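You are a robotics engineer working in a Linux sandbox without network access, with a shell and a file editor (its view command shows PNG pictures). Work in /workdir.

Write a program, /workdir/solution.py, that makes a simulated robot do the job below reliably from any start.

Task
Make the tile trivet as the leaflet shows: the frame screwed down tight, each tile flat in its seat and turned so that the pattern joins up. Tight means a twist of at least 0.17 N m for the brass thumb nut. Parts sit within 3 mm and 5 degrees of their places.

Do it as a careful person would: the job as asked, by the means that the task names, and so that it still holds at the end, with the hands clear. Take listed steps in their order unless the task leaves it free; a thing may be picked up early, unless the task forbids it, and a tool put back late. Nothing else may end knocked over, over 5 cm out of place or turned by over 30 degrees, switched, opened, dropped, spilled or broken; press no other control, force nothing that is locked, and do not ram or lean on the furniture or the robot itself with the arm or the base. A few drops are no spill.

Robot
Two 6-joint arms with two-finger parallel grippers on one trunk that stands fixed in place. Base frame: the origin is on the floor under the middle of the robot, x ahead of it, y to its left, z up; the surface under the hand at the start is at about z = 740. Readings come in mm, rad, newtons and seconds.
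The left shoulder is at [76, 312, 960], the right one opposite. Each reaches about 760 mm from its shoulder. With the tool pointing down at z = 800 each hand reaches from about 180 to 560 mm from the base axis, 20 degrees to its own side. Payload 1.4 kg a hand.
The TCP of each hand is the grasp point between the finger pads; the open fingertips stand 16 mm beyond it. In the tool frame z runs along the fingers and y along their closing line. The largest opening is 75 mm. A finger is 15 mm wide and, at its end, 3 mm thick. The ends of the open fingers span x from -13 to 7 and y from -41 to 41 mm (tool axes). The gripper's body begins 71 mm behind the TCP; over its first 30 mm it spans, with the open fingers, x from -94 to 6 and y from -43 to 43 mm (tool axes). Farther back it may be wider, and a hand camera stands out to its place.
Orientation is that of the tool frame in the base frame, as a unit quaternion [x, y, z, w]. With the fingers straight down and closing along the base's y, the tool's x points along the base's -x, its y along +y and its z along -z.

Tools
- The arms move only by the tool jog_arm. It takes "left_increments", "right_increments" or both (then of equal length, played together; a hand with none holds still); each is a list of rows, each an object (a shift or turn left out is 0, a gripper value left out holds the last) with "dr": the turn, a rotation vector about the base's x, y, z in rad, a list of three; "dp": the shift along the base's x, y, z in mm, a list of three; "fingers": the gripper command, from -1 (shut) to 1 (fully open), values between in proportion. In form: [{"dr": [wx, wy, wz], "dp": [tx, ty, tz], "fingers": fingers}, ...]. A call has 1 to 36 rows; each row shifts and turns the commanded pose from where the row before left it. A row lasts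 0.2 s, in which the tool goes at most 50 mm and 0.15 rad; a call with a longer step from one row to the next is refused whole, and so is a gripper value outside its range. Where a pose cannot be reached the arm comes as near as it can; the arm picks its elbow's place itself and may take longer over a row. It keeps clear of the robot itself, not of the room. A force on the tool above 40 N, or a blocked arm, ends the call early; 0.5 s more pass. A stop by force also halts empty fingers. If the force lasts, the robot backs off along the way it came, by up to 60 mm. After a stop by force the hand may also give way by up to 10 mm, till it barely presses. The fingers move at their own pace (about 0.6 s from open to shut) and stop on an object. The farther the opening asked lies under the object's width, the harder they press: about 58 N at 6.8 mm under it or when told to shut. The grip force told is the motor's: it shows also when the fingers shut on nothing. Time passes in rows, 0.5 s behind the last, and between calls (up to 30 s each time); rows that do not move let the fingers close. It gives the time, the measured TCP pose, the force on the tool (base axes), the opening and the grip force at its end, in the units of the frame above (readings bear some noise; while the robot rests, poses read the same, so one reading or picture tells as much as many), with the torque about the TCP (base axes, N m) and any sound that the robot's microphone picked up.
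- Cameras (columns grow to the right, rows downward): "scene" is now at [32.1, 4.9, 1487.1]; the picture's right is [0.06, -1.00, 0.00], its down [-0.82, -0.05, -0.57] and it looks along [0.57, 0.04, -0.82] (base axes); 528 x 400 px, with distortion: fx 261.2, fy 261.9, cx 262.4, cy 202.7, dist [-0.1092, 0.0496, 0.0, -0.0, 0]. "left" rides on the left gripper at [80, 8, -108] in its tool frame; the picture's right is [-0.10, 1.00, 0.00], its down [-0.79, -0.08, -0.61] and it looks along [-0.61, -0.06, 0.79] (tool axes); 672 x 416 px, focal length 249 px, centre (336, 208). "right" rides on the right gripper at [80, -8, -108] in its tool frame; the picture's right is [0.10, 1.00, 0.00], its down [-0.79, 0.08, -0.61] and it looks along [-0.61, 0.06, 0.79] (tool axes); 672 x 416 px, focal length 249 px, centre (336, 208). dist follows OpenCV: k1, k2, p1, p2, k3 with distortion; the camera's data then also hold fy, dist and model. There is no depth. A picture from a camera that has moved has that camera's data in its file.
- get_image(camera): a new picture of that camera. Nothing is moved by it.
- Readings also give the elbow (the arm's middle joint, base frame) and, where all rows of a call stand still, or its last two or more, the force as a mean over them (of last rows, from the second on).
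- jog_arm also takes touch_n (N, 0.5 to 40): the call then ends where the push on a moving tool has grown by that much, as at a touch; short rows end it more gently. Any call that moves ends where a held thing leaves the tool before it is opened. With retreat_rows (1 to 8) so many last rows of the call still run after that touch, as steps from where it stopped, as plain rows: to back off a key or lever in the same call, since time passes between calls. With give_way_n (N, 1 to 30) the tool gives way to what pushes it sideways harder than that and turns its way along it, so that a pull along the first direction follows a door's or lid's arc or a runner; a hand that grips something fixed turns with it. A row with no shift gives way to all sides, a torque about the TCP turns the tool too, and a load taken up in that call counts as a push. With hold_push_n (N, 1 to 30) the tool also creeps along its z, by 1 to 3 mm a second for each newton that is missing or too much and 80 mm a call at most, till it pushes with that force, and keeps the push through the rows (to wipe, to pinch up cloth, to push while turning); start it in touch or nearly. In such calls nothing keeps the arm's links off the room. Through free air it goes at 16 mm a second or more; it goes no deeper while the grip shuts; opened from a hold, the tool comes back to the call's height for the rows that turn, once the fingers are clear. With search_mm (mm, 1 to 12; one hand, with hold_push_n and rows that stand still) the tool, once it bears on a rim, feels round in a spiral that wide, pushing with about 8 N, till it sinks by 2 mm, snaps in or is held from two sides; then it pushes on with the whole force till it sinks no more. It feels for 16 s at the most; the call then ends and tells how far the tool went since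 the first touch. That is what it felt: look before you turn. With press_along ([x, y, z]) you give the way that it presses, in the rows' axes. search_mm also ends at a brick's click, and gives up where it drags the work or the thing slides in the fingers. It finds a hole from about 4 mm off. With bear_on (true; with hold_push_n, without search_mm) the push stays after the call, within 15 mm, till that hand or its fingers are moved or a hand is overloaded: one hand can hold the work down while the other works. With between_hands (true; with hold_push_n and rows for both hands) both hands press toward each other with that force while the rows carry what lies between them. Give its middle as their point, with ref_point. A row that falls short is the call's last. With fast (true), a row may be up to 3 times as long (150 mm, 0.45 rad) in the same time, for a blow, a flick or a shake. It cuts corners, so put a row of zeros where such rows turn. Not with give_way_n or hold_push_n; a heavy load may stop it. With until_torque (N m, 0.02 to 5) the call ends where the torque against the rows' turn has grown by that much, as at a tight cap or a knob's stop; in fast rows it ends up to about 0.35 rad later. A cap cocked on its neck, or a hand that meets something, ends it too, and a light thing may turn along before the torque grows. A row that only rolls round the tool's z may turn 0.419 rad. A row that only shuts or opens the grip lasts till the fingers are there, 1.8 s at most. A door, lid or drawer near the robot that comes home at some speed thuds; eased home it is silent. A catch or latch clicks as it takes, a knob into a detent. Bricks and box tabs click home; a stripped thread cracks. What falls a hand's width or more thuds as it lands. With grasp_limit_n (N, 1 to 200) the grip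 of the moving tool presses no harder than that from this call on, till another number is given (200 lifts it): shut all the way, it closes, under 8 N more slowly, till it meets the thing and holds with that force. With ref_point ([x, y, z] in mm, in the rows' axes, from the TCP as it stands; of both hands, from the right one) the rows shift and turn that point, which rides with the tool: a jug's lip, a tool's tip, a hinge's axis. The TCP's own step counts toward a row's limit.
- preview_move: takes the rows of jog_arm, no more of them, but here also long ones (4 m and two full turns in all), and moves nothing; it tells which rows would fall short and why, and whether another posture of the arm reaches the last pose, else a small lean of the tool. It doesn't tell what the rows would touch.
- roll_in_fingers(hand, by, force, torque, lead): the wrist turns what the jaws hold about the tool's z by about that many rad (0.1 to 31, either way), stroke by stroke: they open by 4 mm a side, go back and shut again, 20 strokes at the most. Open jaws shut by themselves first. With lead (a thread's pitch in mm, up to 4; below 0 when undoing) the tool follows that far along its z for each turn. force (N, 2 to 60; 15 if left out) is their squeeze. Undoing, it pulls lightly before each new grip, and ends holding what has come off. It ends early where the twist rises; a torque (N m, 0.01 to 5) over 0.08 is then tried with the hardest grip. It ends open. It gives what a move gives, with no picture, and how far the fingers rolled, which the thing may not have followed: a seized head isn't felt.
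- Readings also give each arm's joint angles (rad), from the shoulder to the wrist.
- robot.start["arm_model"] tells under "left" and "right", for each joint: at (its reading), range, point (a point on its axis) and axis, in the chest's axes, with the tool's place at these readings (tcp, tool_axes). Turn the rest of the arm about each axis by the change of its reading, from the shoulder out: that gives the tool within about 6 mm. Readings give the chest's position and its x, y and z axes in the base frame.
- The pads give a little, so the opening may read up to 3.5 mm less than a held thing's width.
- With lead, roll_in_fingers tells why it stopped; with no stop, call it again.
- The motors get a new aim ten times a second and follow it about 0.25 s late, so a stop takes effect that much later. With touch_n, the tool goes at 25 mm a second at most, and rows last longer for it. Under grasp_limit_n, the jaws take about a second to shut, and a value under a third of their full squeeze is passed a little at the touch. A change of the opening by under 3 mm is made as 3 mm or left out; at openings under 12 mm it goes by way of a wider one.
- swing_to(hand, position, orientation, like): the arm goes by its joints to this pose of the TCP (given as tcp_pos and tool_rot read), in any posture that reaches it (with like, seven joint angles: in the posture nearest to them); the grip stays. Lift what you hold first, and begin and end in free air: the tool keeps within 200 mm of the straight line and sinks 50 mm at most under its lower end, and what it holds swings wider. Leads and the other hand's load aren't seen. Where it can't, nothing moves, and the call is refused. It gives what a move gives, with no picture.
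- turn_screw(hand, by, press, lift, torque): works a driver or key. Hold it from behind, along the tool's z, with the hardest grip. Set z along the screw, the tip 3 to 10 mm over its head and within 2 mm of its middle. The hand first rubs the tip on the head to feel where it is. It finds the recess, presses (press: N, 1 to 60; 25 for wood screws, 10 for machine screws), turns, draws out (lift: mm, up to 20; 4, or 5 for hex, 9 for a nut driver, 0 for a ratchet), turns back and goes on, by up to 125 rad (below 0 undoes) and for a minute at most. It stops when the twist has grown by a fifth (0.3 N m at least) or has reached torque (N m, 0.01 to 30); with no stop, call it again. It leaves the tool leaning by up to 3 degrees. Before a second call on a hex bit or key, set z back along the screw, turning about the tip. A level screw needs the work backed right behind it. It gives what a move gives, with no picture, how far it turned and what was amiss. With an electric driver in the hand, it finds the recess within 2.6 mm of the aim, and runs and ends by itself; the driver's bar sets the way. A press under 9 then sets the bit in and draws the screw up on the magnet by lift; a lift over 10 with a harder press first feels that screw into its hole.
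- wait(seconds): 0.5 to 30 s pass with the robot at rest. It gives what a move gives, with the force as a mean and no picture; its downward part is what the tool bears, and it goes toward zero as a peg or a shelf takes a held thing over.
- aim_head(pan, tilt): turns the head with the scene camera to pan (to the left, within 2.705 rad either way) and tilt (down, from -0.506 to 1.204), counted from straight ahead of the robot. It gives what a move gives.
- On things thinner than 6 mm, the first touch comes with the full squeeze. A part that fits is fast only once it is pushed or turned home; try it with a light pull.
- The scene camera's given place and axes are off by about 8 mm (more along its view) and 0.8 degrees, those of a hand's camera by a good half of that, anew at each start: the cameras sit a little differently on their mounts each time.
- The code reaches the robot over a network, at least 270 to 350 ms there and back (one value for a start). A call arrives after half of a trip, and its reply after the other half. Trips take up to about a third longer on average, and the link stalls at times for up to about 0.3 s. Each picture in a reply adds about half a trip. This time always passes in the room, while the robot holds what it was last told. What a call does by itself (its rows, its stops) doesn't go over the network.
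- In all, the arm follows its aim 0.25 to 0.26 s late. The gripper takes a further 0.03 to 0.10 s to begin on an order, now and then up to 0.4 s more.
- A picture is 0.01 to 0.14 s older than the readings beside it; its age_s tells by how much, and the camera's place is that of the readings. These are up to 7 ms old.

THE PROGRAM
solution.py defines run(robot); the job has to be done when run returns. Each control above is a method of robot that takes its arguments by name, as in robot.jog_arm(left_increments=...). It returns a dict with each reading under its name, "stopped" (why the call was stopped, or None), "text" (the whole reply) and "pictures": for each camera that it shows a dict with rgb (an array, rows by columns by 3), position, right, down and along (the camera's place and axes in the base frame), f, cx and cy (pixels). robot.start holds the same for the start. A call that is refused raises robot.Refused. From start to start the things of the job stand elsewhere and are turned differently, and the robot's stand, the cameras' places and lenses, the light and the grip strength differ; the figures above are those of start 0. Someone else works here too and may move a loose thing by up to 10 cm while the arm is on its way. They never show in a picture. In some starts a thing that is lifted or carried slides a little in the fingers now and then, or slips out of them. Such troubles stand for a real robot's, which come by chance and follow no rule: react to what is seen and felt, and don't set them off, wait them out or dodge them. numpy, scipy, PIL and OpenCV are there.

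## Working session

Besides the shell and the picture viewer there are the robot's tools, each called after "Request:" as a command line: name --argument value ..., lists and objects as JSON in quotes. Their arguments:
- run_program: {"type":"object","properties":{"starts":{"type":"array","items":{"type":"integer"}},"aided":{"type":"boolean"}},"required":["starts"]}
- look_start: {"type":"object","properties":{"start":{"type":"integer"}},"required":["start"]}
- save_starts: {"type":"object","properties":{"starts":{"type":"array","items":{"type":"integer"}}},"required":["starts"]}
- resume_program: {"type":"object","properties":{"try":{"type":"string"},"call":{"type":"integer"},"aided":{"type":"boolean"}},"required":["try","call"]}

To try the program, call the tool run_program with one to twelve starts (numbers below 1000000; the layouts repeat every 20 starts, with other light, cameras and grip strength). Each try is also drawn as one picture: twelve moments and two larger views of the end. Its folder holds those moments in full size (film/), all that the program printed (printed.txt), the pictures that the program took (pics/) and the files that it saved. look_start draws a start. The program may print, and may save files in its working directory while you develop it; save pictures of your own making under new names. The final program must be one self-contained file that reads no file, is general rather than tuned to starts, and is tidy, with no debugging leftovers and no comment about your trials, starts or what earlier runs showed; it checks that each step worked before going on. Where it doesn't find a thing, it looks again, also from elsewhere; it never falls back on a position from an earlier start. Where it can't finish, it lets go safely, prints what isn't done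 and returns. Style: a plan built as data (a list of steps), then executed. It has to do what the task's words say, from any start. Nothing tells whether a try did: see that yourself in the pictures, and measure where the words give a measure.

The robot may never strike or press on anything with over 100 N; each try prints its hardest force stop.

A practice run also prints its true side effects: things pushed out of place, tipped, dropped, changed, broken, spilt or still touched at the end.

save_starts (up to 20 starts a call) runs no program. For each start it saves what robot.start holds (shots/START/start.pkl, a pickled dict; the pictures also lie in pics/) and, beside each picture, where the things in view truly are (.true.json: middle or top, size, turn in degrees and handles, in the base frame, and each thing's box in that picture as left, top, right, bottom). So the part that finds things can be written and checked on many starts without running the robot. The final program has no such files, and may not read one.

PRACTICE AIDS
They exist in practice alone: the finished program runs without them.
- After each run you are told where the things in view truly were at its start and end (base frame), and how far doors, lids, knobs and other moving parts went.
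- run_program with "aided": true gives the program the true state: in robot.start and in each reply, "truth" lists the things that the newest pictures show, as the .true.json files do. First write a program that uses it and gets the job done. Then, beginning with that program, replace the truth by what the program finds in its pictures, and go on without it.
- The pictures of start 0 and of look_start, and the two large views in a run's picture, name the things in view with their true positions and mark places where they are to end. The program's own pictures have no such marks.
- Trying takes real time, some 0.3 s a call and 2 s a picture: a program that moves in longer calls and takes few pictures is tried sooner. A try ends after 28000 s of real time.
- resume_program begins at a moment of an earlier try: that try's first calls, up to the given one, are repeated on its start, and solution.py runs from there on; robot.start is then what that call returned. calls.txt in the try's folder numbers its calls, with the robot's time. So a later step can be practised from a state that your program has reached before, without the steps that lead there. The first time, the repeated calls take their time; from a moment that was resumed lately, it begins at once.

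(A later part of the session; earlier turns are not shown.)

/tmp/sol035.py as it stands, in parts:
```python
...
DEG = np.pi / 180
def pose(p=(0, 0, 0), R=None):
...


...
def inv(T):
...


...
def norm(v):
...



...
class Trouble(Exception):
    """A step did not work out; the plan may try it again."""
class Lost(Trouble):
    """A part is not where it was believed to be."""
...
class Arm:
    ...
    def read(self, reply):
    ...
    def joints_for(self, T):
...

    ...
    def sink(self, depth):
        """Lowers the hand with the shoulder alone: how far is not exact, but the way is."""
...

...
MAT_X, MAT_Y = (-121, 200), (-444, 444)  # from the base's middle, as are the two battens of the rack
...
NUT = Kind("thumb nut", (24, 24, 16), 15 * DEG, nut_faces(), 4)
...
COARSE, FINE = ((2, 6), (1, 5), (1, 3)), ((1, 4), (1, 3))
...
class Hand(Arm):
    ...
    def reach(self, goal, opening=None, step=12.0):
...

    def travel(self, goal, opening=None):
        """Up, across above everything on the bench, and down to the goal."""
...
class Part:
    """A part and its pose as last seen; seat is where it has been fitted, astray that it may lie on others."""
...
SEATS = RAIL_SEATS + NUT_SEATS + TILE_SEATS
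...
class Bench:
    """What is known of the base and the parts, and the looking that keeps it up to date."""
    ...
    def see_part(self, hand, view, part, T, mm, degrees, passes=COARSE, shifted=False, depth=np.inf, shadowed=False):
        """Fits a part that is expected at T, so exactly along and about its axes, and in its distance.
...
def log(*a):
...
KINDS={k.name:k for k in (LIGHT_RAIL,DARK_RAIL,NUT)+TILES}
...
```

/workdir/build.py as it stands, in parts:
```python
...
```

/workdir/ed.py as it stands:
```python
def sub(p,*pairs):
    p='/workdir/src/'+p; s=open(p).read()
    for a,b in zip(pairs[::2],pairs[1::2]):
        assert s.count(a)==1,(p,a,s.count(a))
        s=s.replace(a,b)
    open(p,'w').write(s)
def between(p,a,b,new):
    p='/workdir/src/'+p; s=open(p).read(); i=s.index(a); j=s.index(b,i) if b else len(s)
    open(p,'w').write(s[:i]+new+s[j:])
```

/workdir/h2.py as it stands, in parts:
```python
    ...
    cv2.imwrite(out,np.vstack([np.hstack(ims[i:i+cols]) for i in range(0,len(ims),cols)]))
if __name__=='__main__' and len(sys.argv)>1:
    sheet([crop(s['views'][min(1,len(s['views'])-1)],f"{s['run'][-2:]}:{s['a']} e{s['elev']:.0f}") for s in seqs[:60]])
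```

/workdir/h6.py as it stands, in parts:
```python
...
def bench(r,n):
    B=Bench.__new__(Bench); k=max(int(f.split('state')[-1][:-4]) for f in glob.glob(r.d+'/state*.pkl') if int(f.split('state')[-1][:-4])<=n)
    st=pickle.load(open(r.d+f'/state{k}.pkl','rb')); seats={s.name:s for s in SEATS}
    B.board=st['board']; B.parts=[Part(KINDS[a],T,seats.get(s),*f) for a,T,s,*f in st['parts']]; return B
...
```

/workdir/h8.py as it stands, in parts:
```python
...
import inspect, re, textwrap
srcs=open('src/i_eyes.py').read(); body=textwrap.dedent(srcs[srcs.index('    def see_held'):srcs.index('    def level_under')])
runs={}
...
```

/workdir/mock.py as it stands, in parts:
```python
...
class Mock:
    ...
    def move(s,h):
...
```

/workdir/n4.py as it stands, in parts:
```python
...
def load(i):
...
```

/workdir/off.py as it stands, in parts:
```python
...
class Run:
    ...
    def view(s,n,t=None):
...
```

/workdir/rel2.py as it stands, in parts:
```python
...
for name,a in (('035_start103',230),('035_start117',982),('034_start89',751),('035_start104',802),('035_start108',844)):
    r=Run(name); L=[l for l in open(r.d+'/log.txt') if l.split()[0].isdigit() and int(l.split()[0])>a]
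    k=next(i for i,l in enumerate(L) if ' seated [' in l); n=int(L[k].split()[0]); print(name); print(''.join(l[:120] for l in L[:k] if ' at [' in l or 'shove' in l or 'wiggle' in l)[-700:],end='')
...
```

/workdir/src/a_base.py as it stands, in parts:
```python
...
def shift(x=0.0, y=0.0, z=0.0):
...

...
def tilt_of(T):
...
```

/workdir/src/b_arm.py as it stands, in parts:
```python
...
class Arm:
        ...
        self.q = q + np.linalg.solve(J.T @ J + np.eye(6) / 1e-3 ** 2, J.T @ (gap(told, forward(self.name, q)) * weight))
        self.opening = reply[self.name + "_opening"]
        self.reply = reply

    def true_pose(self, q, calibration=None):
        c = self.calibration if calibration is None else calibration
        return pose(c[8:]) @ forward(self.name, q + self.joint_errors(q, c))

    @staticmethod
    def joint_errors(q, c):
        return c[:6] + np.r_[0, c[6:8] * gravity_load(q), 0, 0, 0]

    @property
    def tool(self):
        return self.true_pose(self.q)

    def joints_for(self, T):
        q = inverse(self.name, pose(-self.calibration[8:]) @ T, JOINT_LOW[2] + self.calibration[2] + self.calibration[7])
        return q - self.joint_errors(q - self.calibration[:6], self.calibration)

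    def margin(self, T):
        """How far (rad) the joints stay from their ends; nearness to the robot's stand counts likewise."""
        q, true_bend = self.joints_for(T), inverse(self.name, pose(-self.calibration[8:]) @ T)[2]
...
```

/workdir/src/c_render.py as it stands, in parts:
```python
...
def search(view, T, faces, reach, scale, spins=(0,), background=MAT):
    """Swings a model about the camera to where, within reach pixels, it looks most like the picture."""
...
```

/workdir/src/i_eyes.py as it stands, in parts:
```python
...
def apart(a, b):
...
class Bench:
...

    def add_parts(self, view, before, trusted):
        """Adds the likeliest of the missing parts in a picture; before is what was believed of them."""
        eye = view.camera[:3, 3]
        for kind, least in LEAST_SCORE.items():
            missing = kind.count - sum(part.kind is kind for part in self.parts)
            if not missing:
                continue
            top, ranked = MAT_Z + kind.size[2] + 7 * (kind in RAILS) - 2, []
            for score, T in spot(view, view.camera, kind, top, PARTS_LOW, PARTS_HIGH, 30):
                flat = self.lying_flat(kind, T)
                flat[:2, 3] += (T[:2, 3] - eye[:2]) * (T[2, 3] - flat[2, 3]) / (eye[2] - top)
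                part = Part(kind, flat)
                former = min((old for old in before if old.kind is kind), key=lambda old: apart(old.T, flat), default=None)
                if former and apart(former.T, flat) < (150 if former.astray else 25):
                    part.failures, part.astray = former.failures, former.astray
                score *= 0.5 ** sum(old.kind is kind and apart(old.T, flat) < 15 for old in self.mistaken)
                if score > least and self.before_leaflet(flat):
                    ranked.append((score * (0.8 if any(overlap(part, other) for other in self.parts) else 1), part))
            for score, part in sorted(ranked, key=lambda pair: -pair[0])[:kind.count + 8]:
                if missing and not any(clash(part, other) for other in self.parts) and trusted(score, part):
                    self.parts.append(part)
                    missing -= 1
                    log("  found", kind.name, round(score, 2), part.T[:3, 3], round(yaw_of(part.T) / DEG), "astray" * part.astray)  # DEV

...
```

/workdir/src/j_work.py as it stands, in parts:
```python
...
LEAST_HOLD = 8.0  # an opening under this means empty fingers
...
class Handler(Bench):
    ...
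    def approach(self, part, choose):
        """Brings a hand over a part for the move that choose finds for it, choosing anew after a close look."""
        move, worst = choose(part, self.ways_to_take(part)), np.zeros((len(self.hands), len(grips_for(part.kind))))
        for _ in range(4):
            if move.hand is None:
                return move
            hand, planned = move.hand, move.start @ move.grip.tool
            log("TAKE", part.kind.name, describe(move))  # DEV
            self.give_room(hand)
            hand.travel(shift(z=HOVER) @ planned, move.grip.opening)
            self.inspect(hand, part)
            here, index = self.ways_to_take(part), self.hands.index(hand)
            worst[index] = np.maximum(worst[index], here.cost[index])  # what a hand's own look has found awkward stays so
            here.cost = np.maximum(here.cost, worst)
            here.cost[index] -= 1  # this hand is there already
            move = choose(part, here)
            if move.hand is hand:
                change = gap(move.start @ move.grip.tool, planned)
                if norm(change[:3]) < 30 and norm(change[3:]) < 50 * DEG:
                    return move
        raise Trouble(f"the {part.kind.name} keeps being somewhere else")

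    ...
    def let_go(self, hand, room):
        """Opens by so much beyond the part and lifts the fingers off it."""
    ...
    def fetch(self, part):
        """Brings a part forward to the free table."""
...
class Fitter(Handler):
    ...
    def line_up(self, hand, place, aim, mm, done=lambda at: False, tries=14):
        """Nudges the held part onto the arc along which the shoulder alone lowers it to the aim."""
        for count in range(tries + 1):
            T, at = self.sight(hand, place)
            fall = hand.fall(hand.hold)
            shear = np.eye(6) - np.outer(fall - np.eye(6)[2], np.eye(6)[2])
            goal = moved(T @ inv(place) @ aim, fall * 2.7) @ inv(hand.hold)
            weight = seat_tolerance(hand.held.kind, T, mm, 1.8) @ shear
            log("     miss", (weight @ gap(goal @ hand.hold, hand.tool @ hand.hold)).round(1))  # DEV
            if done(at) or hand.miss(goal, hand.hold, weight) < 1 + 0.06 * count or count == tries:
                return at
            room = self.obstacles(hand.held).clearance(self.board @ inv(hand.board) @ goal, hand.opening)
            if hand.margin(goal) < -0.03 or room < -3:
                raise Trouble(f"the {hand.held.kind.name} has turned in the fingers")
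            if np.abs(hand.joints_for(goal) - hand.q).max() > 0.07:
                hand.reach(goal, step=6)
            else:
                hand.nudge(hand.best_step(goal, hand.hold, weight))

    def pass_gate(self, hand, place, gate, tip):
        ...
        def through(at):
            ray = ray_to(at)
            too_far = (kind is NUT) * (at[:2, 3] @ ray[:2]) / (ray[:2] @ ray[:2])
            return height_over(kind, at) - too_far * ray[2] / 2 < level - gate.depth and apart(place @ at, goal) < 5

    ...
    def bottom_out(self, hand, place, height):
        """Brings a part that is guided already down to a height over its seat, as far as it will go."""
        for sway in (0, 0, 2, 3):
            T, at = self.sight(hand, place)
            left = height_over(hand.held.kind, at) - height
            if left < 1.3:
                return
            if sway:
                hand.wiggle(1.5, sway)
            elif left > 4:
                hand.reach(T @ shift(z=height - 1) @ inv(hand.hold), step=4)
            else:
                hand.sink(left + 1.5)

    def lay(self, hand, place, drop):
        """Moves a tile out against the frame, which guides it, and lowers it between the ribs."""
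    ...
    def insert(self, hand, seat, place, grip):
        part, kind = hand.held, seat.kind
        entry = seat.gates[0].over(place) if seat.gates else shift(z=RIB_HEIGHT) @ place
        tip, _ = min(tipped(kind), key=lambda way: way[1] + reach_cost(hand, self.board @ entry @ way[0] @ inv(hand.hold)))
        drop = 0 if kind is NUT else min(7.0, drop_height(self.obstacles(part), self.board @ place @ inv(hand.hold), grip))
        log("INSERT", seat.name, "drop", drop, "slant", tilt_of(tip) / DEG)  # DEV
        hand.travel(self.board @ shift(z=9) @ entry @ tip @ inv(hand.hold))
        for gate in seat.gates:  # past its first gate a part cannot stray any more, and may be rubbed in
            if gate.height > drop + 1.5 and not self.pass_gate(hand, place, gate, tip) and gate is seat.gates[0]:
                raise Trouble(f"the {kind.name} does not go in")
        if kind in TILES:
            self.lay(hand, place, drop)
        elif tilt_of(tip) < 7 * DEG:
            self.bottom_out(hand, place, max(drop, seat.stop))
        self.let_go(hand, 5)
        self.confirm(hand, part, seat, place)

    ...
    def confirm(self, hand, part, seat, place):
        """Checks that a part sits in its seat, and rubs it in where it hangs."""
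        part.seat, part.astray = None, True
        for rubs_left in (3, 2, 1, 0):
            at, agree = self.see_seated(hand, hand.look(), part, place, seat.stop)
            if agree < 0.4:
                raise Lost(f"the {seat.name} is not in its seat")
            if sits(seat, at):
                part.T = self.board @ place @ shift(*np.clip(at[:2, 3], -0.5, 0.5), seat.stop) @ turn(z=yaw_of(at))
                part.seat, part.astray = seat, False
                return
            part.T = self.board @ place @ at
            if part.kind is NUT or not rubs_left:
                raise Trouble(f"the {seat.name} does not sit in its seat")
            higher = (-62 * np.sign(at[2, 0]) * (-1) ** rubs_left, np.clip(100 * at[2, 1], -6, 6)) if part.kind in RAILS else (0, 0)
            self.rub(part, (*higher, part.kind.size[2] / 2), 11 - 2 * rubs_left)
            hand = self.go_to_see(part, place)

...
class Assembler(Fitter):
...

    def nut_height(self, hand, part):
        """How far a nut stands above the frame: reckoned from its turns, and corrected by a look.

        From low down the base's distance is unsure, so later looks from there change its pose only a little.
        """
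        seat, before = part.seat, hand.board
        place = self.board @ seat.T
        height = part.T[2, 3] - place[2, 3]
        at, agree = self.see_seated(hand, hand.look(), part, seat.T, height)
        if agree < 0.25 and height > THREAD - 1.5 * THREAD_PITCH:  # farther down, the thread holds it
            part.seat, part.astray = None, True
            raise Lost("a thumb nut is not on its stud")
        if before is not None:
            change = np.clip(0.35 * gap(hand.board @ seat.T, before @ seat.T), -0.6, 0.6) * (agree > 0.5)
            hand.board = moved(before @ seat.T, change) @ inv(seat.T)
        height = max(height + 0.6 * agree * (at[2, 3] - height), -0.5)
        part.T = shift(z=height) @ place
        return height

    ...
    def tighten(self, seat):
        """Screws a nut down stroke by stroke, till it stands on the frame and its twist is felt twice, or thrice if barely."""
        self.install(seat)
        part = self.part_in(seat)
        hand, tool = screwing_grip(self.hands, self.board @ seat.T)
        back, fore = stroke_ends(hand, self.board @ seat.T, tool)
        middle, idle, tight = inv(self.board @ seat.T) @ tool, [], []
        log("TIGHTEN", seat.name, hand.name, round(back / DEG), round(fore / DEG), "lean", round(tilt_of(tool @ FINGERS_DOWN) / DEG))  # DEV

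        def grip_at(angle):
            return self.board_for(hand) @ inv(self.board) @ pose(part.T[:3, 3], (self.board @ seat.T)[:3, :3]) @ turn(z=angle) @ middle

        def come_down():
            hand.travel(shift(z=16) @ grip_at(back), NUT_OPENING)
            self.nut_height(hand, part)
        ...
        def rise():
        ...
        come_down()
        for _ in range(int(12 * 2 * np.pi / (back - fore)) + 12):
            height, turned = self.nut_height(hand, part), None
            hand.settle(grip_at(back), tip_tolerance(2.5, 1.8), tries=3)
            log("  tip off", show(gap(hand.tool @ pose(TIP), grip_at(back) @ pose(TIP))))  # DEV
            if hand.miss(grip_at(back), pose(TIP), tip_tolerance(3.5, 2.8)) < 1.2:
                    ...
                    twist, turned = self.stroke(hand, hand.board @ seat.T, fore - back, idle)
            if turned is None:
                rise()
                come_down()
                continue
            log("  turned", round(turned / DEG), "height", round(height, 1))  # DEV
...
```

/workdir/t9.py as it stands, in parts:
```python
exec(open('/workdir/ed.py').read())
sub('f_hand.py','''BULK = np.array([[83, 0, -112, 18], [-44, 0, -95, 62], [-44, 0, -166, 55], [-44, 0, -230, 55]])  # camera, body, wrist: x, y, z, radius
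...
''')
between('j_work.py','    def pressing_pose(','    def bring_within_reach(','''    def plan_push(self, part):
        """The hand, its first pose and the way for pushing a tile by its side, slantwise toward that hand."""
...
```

```bash
cd /workdir; grep -n "^MAT_X\|MAT_X, MAT_Y =" src/*.py; grep -n "^def fit" -A52 src/c_render.py; cat > h9.py <<'EOF'
# free tilt of nuts, before and after the grip
exec(open('off.py').read())
def bench(r,n):
    B=Bench.__new__(Bench); k=max(int(f.split('state')[-1][:-4]) for f in glob.glob(r.d+'/state*.pkl') if int(f.split('state')[-1][:-4])<=n)
    st=pickle.load(open(r.d+f'/state{k}.pkl','rb')); seats={s.name:s for s in SEATS}
    B.board=st['board']; B.parts=[Part(KINDS[a],T,seats.get(s),*f) for a,T,s,*f in st['parts']]; return B
class H: pass
def cases(pattern):
  for d in sorted(glob.glob(pattern)):
    L=open(d+'/log.txt').read().splitlines(); r=None
    for i,l in enumerate(L):
        if 'INSERT' in l and 'nut' in l:
            r=r or Run(d[5:]); w=next(x for x in L[i::-1] if ' with ' in x); yield r,int(w.split()[0]),int(l.split()[0]),w
if __name__=='__main__':
  for r,a,b,w in cases(sys.argv[1]):
    B=bench(r,a); h=H(); h.board=None; out=[]
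    for t in r.traces:
        if a<=t['n']<=b and t['what'] in('part','held'):
            v=r.view(t['n'],t); T=v.camera@t['T']; T=pose(T[:3,3]); res=[]
            f=B.see_part(h,v,Part(NUT,T),T,(3,3,3),(7,7,.01),COARSE+FINE,depth=2.5); up=v.camera[:3,:3]@f.T[:3,2]
            az=(v.camera@inv(t['mount']))[:2,1]; az/=norm(az); e=np.arcsin(-t['T'][:3,3]@t['T'][:3,2]/norm(t['T'][:3,3]))/DEG
            out.append(f"{t['what'][0]} e{e:2.0f} {np.cross(az,up[:2])/DEG:4.0f} {az@up[:2]/DEG:3.0f} {f.agree:.2f}")
    print(r.d[-12:].replace('start',''),b,re.search(r'\[[^\[]*\|',w).group(0)[:-2],'|',' | '.join(out[:2]+out[-1:]),flush=True)
EOF
sed -i '1a import re' h9.py; export OMP_NUM_THREADS=1 OPENBLAS_NUM_THREADS=1; (timeout 200 python3 h9.py 'runs/035_*' > o1.txt 2>&1 &); timeout 200 python3 h9.py 'runs/03[34]_start[78][379]' > o2.txt 2>&1; sleep 20; cat o1.txt o2.txt | grep -v Warn
```

```text
src/d_models.py:12:MAT_X, MAT_Y = (-121, 200), (-444, 444)  # from the base's middle, as are the two battens of the rack
318:def fit(view, T, faces, prior, passes, others=(), fixed_to_it=(), background=MAT, expected=None, lowest=-np.inf):
319-    """Moves a model (pose T in the camera's frame) till its edges lie on the picture's.
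320-
321-    Each pass gives the factor by which the picture is made smaller and the reach in its pixels.
322-    At full size, edges below the model's height lowest are left out: shadows pass for them too easily.
323-    """
324-    expected = T if expected is None else expected
325-    result = Fit(T, np.linalg.inv(prior))
326-    for number, (scale, reach) in enumerate(passes):
327-        part = view.crop(*extent(view, result.T, faces, (reach + 6) * scale), scale)
328-        fine = 3 if number == len(passes) - 1 else 2
329-        spacing = 3 if part.clear.size > 6000 else 2
330-        carried = result.T @ inv(T)
331-        around = list(others) + [(carried @ place, shape) for place, shape in fixed_to_it]
332-        edges = find_edges(part, result.T, faces, around, reach, fine, background, spacing, lowest if scale == 1 else -np.inf)
333-        if edges is None:
334-            return Fit(T, np.linalg.inv(prior))
335-        result = solve_edges(part, edges, result.T, expected, prior, reach)
336-    return result
337-
338-
339-def features(rgb, clear):
340-    """Colour edges of like strength whatever the light."""
341-    image = opponent(np.log(rgb + 25), 0.8) * np.float32([0.6, 1, 1])
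342-    g = np.dstack([cv2.Sobel(image, cv2.CV_32F, 1, 0, scale=0.125), cv2.Sobel(image, cv2.CV_32F, 0, 1, scale=0.125)])
343-    g /= np.sqrt((g ** 2).sum(2, keepdims=True) + 0.03 ** 2)
344-    return g * cv2.erode(clear.astype(np.uint8), np.ones((3, 3)))[..., None]
345-
346-
347-def correlate(image, template):
348-    return sum(cv2.matchTemplate(np.ascontiguousarray(image[..., c:c + 3]), np.ascontiguousarray(template[..., c:c + 3]),
349-                                 cv2.TM_CCORR) for c in (0, 3))
350-
351-
352-def search(view, T, faces, reach, scale, spins=(0,), background=MAT):
353-    """Swings a model about the camera to where, within reach pixels, it looks most like the picture."""
354-    part = view.crop(*extent(view, T, faces, reach + 4 * scale), scale)
355-    pad = reach // scale
356-    seen = np.pad(features(part.rgb, part.clear), ((pad, pad), (pad, pad), (0, 0)))
357-    best = (-1, T)
358-    for spin in spins:
359-        trial = T @ turn(z=spin)
360-        drawn, _, owner = render(part, [(trial, faces)], 2, background)
361-        if owner.max() < 0:
362-            continue
363-        template = features(drawn, np.ones_like(part.clear))
364-        score = correlate(seen, template) / ((template ** 2).sum() + 1e-6)
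365-        v, u = np.unravel_index(score.argmax(), score.shape)
366-        if score[v, u] > best[0]:
367-            centre = np.argwhere(owner == 0).mean(0)[::-1] / 2
368-            a, b = (r / norm(r) for r in part.rays([centre, centre + [u - pad, v - pad]]))
369-            best = (score[v, u], turn(*np.cross(a, b)) @ trial)
370-    return best[1]
  out.append(f"{t['what'][0]} e{e:2.0f} {np.cross(az,up[:2])/DEG:4.0f} {az@up[:2]/DEG:3.0f} {f.agree:.2f}")
035_100 476 [335.5 -7.0 745.6 | p e40    1  -0 0.96 | p e32    3   1 0.86 | h e25   -2   0 1.00
035_100 670 [512.1 -413.1 753.4 | p e39    3   2 0.93 | p e32    2   1 0.91 | h e27   -2  -0 1.00
035_100 864 [589.1 -394.9 752.3 | p e45    2   2 0.94 | p e40    2   3 0.91 | h e35   -2   1 1.00
035_100 1028 [678.0 -414.5 753.5 | p e33    0   1 0.95 | p e26    1   1 0.99 | h e19   -1   0 0.89
035_101 344 [674.6 -430.8 755.4 | p e24    0   0 0.99 | p e16    2   0 0.97 | h e10   -1  -0 1.00
035_101 595 [510.9 -520.0 754.7 | p e36    1   1 0.98 | p e31    1   2 0.94 | h e25   -3   1 1.00
035_101 792 [276.9 -516.3 746.0 | p e53    2   2 1.00 | p e50    5  -2 0.91 | h e45   -4  -1 0.98
035_101 924 [689.0 -359.5 754.3 | p e31    1   1 0.99 | p e21    3   0 0.97 | h e15   -3  -0 1.00
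035_103 230 [398.1 -510.5 746.5 | p e22    8  -5 0.87 | p e14  -30   1 0.90 | h e 7    2  -3 0.96
035_103 288 [609.5 -467.3 754.8 | p e22    1  -0 0.99 | p e13    2  -1 0.96 | h e 7    2   1 1.00
035_103 485 [490.1 -577.1 746.9 | p e25    0   2 0.99 | p e17    4  -0 0.95 | h e11    0   0 1.00
035_103 741 [345.2 -1.3 745.1 | p e36    2  -2 0.93 | p e28   -0   0 0.87 | h e21   -1  -1 0.86
035_103 930 [702.6 -445.8 756.5 | p e22    1   0 0.93 | p e13   -2  -0 0.97 | h e 6    1   0 1.00
035_104 328 [652.4 -470.3 754.6 | p e28    1   1 0.98 | p e22    3   1 0.91 | h e16   -1   0 0.97
035_104 615 [469.9 -504.3 754.2 | p e39    3   4 0.94 | p e33    3   2 0.96 | h e26   -2   1 1.00
035_104 802 [344.2 -493.1 747.1 | p e56    0   1 0.97 | p e51    0   1 0.95 | h e47   -4  -0 1.00
035_104 963 [690.1 -418.2 754.7 | p e33    2   2 0.97 | p e26    1   1 0.98 | h e20   -1   0 1.00
035_106 277 [344.1 -2.2 746.9 | p e39    2   1 0.96 | p e31    2  -0 0.86 | h e26   -2   0 1.00
035_106 498 [673.4 -317.1 751.3 | p e39   12  -2 0.95 | p e22    3  -2 0.95 | h e20   -1  -0 0.98
035_106 716 [298.4 -408.9 747.5 | p e45    0   1 0.93 | p e41    0   2 0.95 | h e35   -1   1 0.98
035_106 846 [708.4 -250.3 753.9 | p e30    2   1 0.99 | p e21    2  -0 1.00 | h e15    1  -0 1.00
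035_107 336 [603.5 -471.3 754.1 | p e27    1   1 1.00 | p e17   -0   1 0.98 | h e11   -0   0 0.98
035_108 253 [275.5 -298.9 751.5 | p e30    1   1 0.85 | p e24    1   0 0.96 | h e18   -1   0 1.00
035_108 469 [551.5 -352.4 753.7 | p e39    2   1 1.00 | p e30    2   2 0.98 | h e25   -3   0 1.00
035_108 680 [257.3 -402.7 748.0 | p e43    3   1 0.98 | p e39    1  -2 0.92 | h e32   -1   4 0.98
035_108 844 [537.7 -440.7 745.5 | p e52    3  -1 0.85 | p e48   -1   1 0.99 | h e46   -2  -0 1.00
035_110 245 [311.1 -287.3 749.8 | p e31    2  -1 0.83 | p e21    4   0 0.88 | h e15   -1  -0 0.98
035_110 470 [410.8 -516.2 747.9 | p e36    0   1 0.93 | p e32    0   2 0.90 | h e25   -2   1 1.00
035_110 676 [687.0 -430.8 754.9 | p e36    2   2 0.99 | p e31    2   3 0.99 | h e24   -3   1 0.90
035_110 835 [624.8 -490.7 747.7 | p e46    0   4 0.85 | p e39   -2   3 0.88 | h e34   -2   2 0.95
035_112 309 [399.3 -248.3 754.6 | p e21   -1   1 0.99 | p e15  -27  -2 0.91 | h e 9   -1  -1 0.92
035_112 523 [401.9 -323.5 747.9 | p e28   -3   0 0.92 | p e21   -1   0 0.97 | h e14    2  -0 0.99
035_112 845 [337.3 56.5 750.4 | p e25  -18   2 0.61 | p e33   -8  -2 0.82 | h e35  -18  -3 0.82
035_112 1000 [681.6 -225.3 753.4 | p e33    1   0 0.99 | p e24    1   0 1.00 | h e19    0   1 1.00
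035_115 265 [330.7 -293.8 750.5 | p e30    4   1 0.81 | p e22    2   1 0.91 | h e14   -2  -1 1.00
035_115 463 [688.6 -220.2 751.5 | p e28    0  -0 1.00 | p e20    2   0 1.00 | h e14   -0   0 0.98
035_115 736 [384.7 -444.8 746.5 | p e31   -0   1 0.88 | p e25    1   2 0.96 | h e18   -3   1 1.00
035_115 898 [704.7 -317.9 750.9 | p e30    1   1 1.00 | p e17    0   0 1.00 | h e10   -1   0 1.00
035_117 393 [371.8 -251.9 753.6 | p e30    0   0 0.86 | p e24    2  -0 0.92 | h e19   -1   0 0.92
035_117 576 [644.1 -366.2 755.1 | p e32    1   2 0.96 | p e26    1   1 0.98 | h e18   -1   0 0.97
035_117 832 [270.1 -343.4 748.9 | p e37    1   2 0.89 | p e32   -0   1 0.86 | h e25   -1   1 1.00
035_117 982 [538.3 -387.8 744.4 | p e54   -6  -1 0.92 | p e49   -5  -6 0.88 | h e47   -2  -5 0.97
035_117 1037 [351.7 -63.5 748.8 | p e12   -2  -2 0.62 | p e11   -6  10 0.64 | h e11    2  -1 0.41
035_118 407 [268.2 -260.4 751.3 | p e37    2   1 0.90 | p e32    1   2 0.87 | h e25   -2  -1 1.00
035_118 616 [341.4 -453.8 747.2 | p e36   -1   2 0.85 | p e31    0   2 0.82 | h e24   -3   2 1.00
035_118 838 [650.1 -267.1 751.9 | p e38    1   1 0.99 | p e29    4   1 0.99 | h e24   -3   0 1.00
035_118 1007 [695.1 -337.7 752.1 | p e32    2   1 0.97 | p e20    3  -1 1.00 | h e13   -4   0 0.96
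  out.append(f"{t['what'][0]} e{e:2.0f} {np.cross(az,up[:2])/DEG:4.0f} {az@up[:2]/DEG:3.0f} {f.agree:.2f}")
/033_77 246 [356.9 -240.7 753.5 | p e29    1   2 0.90 | p e23    1   0 0.98 | h e18   -3   0 0.91
/033_77 443 [631.6 -354.2 755.0 | p e32    0   2 0.94 | p e26    0  -0 0.92 | h e19   -1  -2 1.00
/033_77 711 [528.1 -381.0 744.0 | p e36   -5  -2 0.74 | p e31   -4  -8 0.89 | h e27   -4   1 0.97
/033_77 876 [255.6 -330.1 747.2 | p e54    3   2 1.00 | p e49    1   3 0.99 | h e45    3   6 0.98
/033_79 303 [335.6 -4.0 748.3 | p e31    1   0 0.82 | p e24    2  -0 0.93 | h e16   -0  -1 0.99
/033_79 495 [583.9 -361.7 753.0 | p e34    1  -0 1.00 | p e26    1   0 1.00 | h e19   -3   0 1.00
/033_79 708 [306.6 -473.2 745.5 | p e47    1   4 0.98 | p e41   -0   3 0.96 | h e35   -3   0 1.00
/033_79 850 [557.4 -429.6 744.9 | p e46   -4  -7 0.92 | p e39   -2  -6 0.87 | h e36   -9  -4 0.98
/034_83 262 [494.0 -557.1 746.8 | p e24   -0   1 1.00 | p e16    1   0 0.99 | h e 9    0   1 1.00
/034_83 544 [614.6 -448.0 754.9 | p e37    3   1 0.99 | p e30    0  -0 0.95 | h e26   -2  -0 1.00
/034_83 762 [400.5 -489.1 748.5 | p e53    2   2 0.94 | p e49    4  -4 0.87 | h e45    4   0 1.00
/034_83 941 [677.6 -380.5 756.4 | p e27    1   0 0.96 | p e22    1   0 0.99 | h e11    2  -2 1.00
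/034_89 285 [333.2 -583.5 747.4 | p e27    1   3 0.93 | p e20   -1   0 0.93 | h e13    1   0 0.89
/034_89 537 [329.8 -435.8 746.8 | p e36   -2   3 0.90 | p e30    2  -0 0.93 | h e24   -4   1 0.98
/034_89 727 [662.1 -529.4 754.5 | p e29   -1   1 0.93 | p e20    4  -2 0.94 | h e13    0  -0 1.00
/034_89 751 [603.1 -312.4 750.9 | p e45    4   4 0.91 | p e38   -2   1 0.90 | h e32    1   1 1.00
/034_89 800 [330.9 29.3 747.4 | p e 9    0 -11 0.64 | p e10    4   3 0.65 | h e10   -2   1 0.39
/034_89 957 [307.7 -62.3 752.4 | p e28   -7  -4 0.90 | p e26  -10  -2 0.80 | h e26   -8 -10 0.51
```

```bash
cd /workdir; grep -h " rim " runs/03[345]_*/log.txt | awk '{print int($4)}' | sort -n | uniq -c | tr '\n' ';'; echo; for d in runs/03[345]_*; do awk -v d=$d '/ rim /{c++; if(c>m)m=c} / turned /{c=0} END{if(m>1)print d,m}' $d/log.txt; done
cat > /tmp/e.py <<'EOF'
exec(open('/workdir/ed.py').read())
sub('j_work.py',
 """            if np.abs(hand.joints_for(goal) - hand.q).max() > 0.07:
""", """            way = (aim - place @ at)[:3, 3]
            if way[2] > 2 and norm(way[:2]) > 6:  # caught beside a stud or a rim
                log("  unhook")  # DEV
                hand.reach(shift(*(-0.3 * hand.board[:2, :2] @ way[:2]), way[2] + 8) @ hand.tool, step=6)
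            elif np.abs(hand.joints_for(goal) - hand.q).max() > 0.07:
""",
 "< level - gate.depth and apart(place @ at, goal) < 5", "< level - gate.depth and apart(place @ at, aim) < 5 + (kind is NUT)",
 '''down to a height over its seat, as far as it will go."""
        for sway in (0, 0, 2, 3):
''', '''down to a height over its seat; tells whether it gets there."""
        for sway in (0, 0, 2, 3, 0):
''',
 """            if left < 1.3:
                return
""", """            if left < 1.3:
                return True
""",
 """                hand.sink(left + 1.5)
""", """                hand.sink(left + 1.5)
        return False
""",
 "hand.travel(self.board @ shift(z=9) @ entry @ tip @ inv(hand.hold))", "hand.travel(self.board @ shift(z=14 if kind is NUT else 9) @ entry @ tip @ inv(hand.hold))",
 """        elif tilt_of(tip) < 7 * DEG:
            self.bottom_out(hand, place, max(drop, seat.stop))
        self.let_go(hand, 5)
""", """        elif tilt_of(tip) < 7 * DEG and not self.bottom_out(hand, place, max(drop, seat.stop)) and kind is NUT:
            raise Trouble("the thumb nut is cocked on its stud")
        self.let_go(hand, 16 if kind is NUT else 5)
""",
 """        if move.hand is None:
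            return
        self.shunned""", """        if move.hand is None:
            return
        if kind is NUT and move.final and self.by_mat_edge(part.T):  # it may lean there, and would be gripped askew
            return self.fetch(part)
        self.shunned""",
 "middle, idle, tight = inv(self.board @ seat.T) @ tool, [], []", "middle, idle, tight, empty = inv(self.board @ seat.T) @ tool, [], [], 0",
 """            if turned is None:
                rise()
                come_down()
""", """            empty = empty + (hand.opening < LEAST_HOLD) if turned is None else 0
            if turned is None:
                rise()
                if empty == 3:
                    self.lose_nut(part)
                come_down()
""",
 """            part.seat, part.astray = None, True
            raise Lost("a thumb nut is not on its stud")
""", """            self.lose_nut(part)
""",
 """    def nut_height(self, hand, part):
""", """    @staticmethod
    def lose_nut(part):
        part.seat, part.astray = None, True
        raise Lost("a thumb nut is not on its stud")

    def nut_height(self, hand, part):
""")
sub('i_eyes.py', """    def add_parts(self, view, before, trusted):
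""", """    def by_mat_edge(self, T):
        \"\"\"Whether a place is on or just outside the mat's edge, as far as can be told.\"\"\"
        x, y = (inv(self.board) @ T)[:2, 3]
        return -6 < max(MAT_X[0] - x, x - MAT_X[1], MAT_Y[0] - y, y - MAT_Y[1]) < 30

    def add_parts(self, view, before, trusted):
""")
EOF
python3 /tmp/e.py; python3 build.py final; python3 unused.py; python3 build.py dev; export OMP_NUM_THREADS=1 OPENBLAS_NUM_THREADS=1; grep -n "^def gap" -A4 src/a_base.py; sed -n 1,25p mock.py
```

```text
     21 0;    630 4;
runs/035_start107 651
2434 lines
unused ['run']
confirmed {'score'}
attrs set()
undefined {'trouble'}
long []
2553 lines
48:def gap(A, B):
49-    """Shift and turn that take pose B to pose A, in the axes that both are given in."""
50-    return np.r_[A[:3, 3] - B[:3, 3], rotvec(A[:3, :3] @ B[:3, :3].T)]
51-
52-
"""kinematic mock of the robot for logic tests:  python3 mock.py START [drop_probability]"""
exec(open('hdr.py').read())
import os
Arm.lead=lambda self,q,d: 0*d
STIFFNESS[:]=1e9; RUNNING_FRICTION[:]=0; PULSE_GAIN[:]=0.85
NAMES={'light frame rail':LIGHT_RAIL,'dark frame rail':DARK_RAIL,'middle tile':MIDDLE_TILE,'edge tile':EDGE_TILE,'corner tile':CORNER_TILE,'brass thumb nut':NUT}
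NUT_LOOK=[Face(f.points,f.normal,f.colour*(1+.3*abs(f.normal[2]))) for f in NUT.faces]
class Mock:
    class Refused(Exception): pass
    def __init__(s,n,drop=0):
        s.rng=np.random.default_rng(n); s.drop=drop
        st=pickle.load(open(f'shots/{n}/start.pkl','rb')); s.start=st; s.t=0
        tr=json.load(open(f'shots/{n}/pics/000_scene.true.json')); tr=tr['things'] if isinstance(tr,dict) else tr
        s.board=shift(533,[t for t in tr if t['name'].startswith('light')][0]['centre'][1]+168,757)
        s.B=Bench.__new__(Bench); s.B.board=s.board; s.B.parts=[]
        for t in tr:
            if t['name'] not in NAMES: continue
            k=NAMES[t['name']]; T=pose(t['centre'])@turn(z=t['yaw']*DEG)
            if t['tilt']>45: T=T@turn(y=-t['tilt']*DEG)
            s.B.parts.append(Part(k,s.B.resting(k,T)))
        while sum(p.kind is NUT for p in s.B.parts)<4:
            p=Part(NUT,s.B.resting(NUT,shift(s.rng.uniform(350,600),s.rng.uniform(-560,-470))))
            if all(apart(p.T,o.T)>60 for o in s.B.parts): s.B.parts.append(p)
        class R: start=st
        s.q={h:Arm(R,h).q for h in SIDE}; s.cmd={h:forward(h,s.q[h]) for h in SIDE}
```

```bash
cd /workdir; cat > /tmp/e.py <<'EOF'
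exec(open('/workdir/ed.py').read())
sub('j_work.py',
 """        elif tilt_of(tip) < 7 * DEG and not self.bottom_out(hand, place, max(drop, seat.stop)) and kind is NUT:
            raise Trouble("the thumb nut is cocked on its stud")
""", """        elif tilt_of(tip) < 7 * DEG:
            down = self.bottom_out(hand, place, max(drop, seat.stop))
            if kind is NUT and not down and part.failures < 2:  # let go like that, it may jump off; once gripped anew, it is tried
                raise Trouble("the thumb nut is cocked on its stud")
""")
EOF
python3 /tmp/e.py; python3 build.py dev; export OMP_NUM_THREADS=1 OPENBLAS_NUM_THREADS=1; tail -12 mock.py; (timeout 400 python3 mock.py 3 > mock1.out 2>&1 &); timeout 400 python3 mock.py 17 0.05 2>&1 | tail -6; sleep 5; tail -4 mock1.out
```

```text
2555 lines
        s.t+=.7
        if camera=='scene': C=s.scene.camera; K=s.scene.K; shape=(400,528); extra=[]
        else: T=forward(camera,s.q[camera]); C=T@s.mount[camera]; K=np.array([[249,0,336],[0,249,208],[0,0,1.]]); shape=(416,672); extra=[(inv(C)@T,finger_faces(s.open[camera]))]
        v=View(None,K,C,np.ones(shape,bool))
        img=render(v,[(inv(C)@s.board,BOARD.faces+MAT_FACES)]+[(inv(C)@p.T,NUT_LOOK if p.kind is NUT else p.kind.faces) for p in s.B.parts]+extra,2,WOOD)[0]
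        img=(cv2.GaussianBlur(img,(0,0),.6)+s.rng.normal(0,2,img.shape)).clip(0,255).astype(np.uint8)
        s.last=img
        return dict(s.reply(),pictures={camera:dict(rgb=img,f=K[0,0],fy=K[1,1],cx=K[0,2],cy=K[1,2],position=C[:3,3],right=C[:3,0],down=C[:3,1],along=C[:3,2])})
if __name__=='__main__':
    n=int(sys.argv[1]); m=Mock(n,float(sys.argv[2]) if len(sys.argv)>2 else 0); os.makedirs(f'mock/{n}',exist_ok=True); os.chdir(f'mock/{n}')
    checkpoint=lambda job,tag='': (log('CHECKPOINT',tag,round(time.process_time())),open('log.txt','w').write('\n'.join(Rec.me.lines)))
    run(m); print(n,'seated',len(m.B.fitted()),'tight',sum(t>5.5*2*np.pi+.27 for t in m.turned.values()))
Could not put on the right rail: the right rail is not in its seat.
Could not lay the far tile: the edge tile is not to be seen in the fingers.
Could not lay the near tile: the edge tile is not to be seen in the fingers.
The trivet is made.
calls 1124 time 2409.8000000000443 cpu 147
17 seated 17 tight 4
The trivet is made.
calls 1027 time 2224.800000000135 cpu 125
3 seated 17 tight 4
```

```bash
cd /workdir; grep -h " with .*" mock/3/log.txt | sed -n 1,14p | cut -c1-150; python3 build.py final; python3 unused.py; grep -n "DEV\|log(\|trace(\|open(\|pickle" solution.py; cp solution.py /tmp/final041.py; rm -rf src_bak11; cp -r src src_bak11
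```

```text
  42    88   with right lean34 side0 az0 tip[-28.5   0.   -2.9] final cost6.7 [533.0 -355.0 760.5 | -0.1 0.0 -0.0] 
  61   122   with right lean10 side0 az-0 tip[-31.7   0.   -2.9] final cost2.4 [533.0 -243.0 760.5 | 0.1 0.0 -0.0] 
  83   161   with right lean22 side0 az-0 tip[-30.1   0.   -2.9] final cost2.6 [533.0 -299.0 760.5 | 0.0 -0.0 -0.0] 
 110   202   with right lean10 side0 az-0 tip[-31.7   0.   -2.9] final cost2.3 [533.0 -411.0 760.5 | -0.0 0.0 -0.0] 
 137   243   with right lean44 side0 az-30 tip[-0.1  0.  -2.5] final cost3.7 [494.9 -566.0 748.1 | 0.0 0.0 -0.0] 
 350   679   with right lean33 side0 az-30 tip[-1.6  0.  -2.5] final cost2.7 [550.2 -507.6 756.1 | 0.0 -0.0 -0.0] 
 510  1030   with right lean12 side0 az-15 tip[-4.4  0.  -2.5] to [ 344. -300.] cost2.0 [402.0 -499.1 750.9 | 0.0 0.0 0.0] 
 525  1062   with right lean48 side0 az-15 tip[ 0.   0.  -2.5] final cost4.1 [700.8 -434.0 756.1 | -0.0 0.0 0.0] 
 633  1346   with right lean12 side0 az-0 tip[-4.4  0.  -2.5] final cost2.0 [343.9 -300.0 748.1 | 0.0 0.0 -0.0] 
 739  1618   with right lean24 side0 az37 tip[-2.8  0.  -1.5] final cost2.7 [467.0 98.9 754.0 | -0.0 0.0 37.0] 
 757  1650   with right lean46 side0 az71 tip[ 0.   0.  -1.5] final cost3.9 [458.0 203.0 754.0 | -0.0 0.0 70.9] 
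 780  1695   with left lean40 side0 az38 tip[ 0.7 -0.   1.5] final cost4.2 [569.0 116.0 754.0 | -0.0 0.0 -142.0] 
 806  1744   with left lean12 side0 az86 tip[-4.4  0.  -1.5] to [307.   0.] cost5.3 [532.0 329.0 754.0 | -0.0 0.0 86.0] 
 823  1788   with right lean12 side0 az90 tip[ 4.4 -0.  -1.5] final cost2.2 [307.0 0.0 746.1 | -0.1 -0.0 -90.0] 
2436 lines
unused ['run']
confirmed {'score'}
attrs set()
undefined {'trouble'}
long []
737:    image = opponent(np.log(rgb + 25), 0.8) * np.float32([0.6, 1, 1])
901:    return opponent(np.log(rgb + 25), blur) * np.float32([0.7, 1, 1.5])
931:    image = opponent(np.log(rgb + 25), blur) * np.float32([0.6, 1, 1])
```

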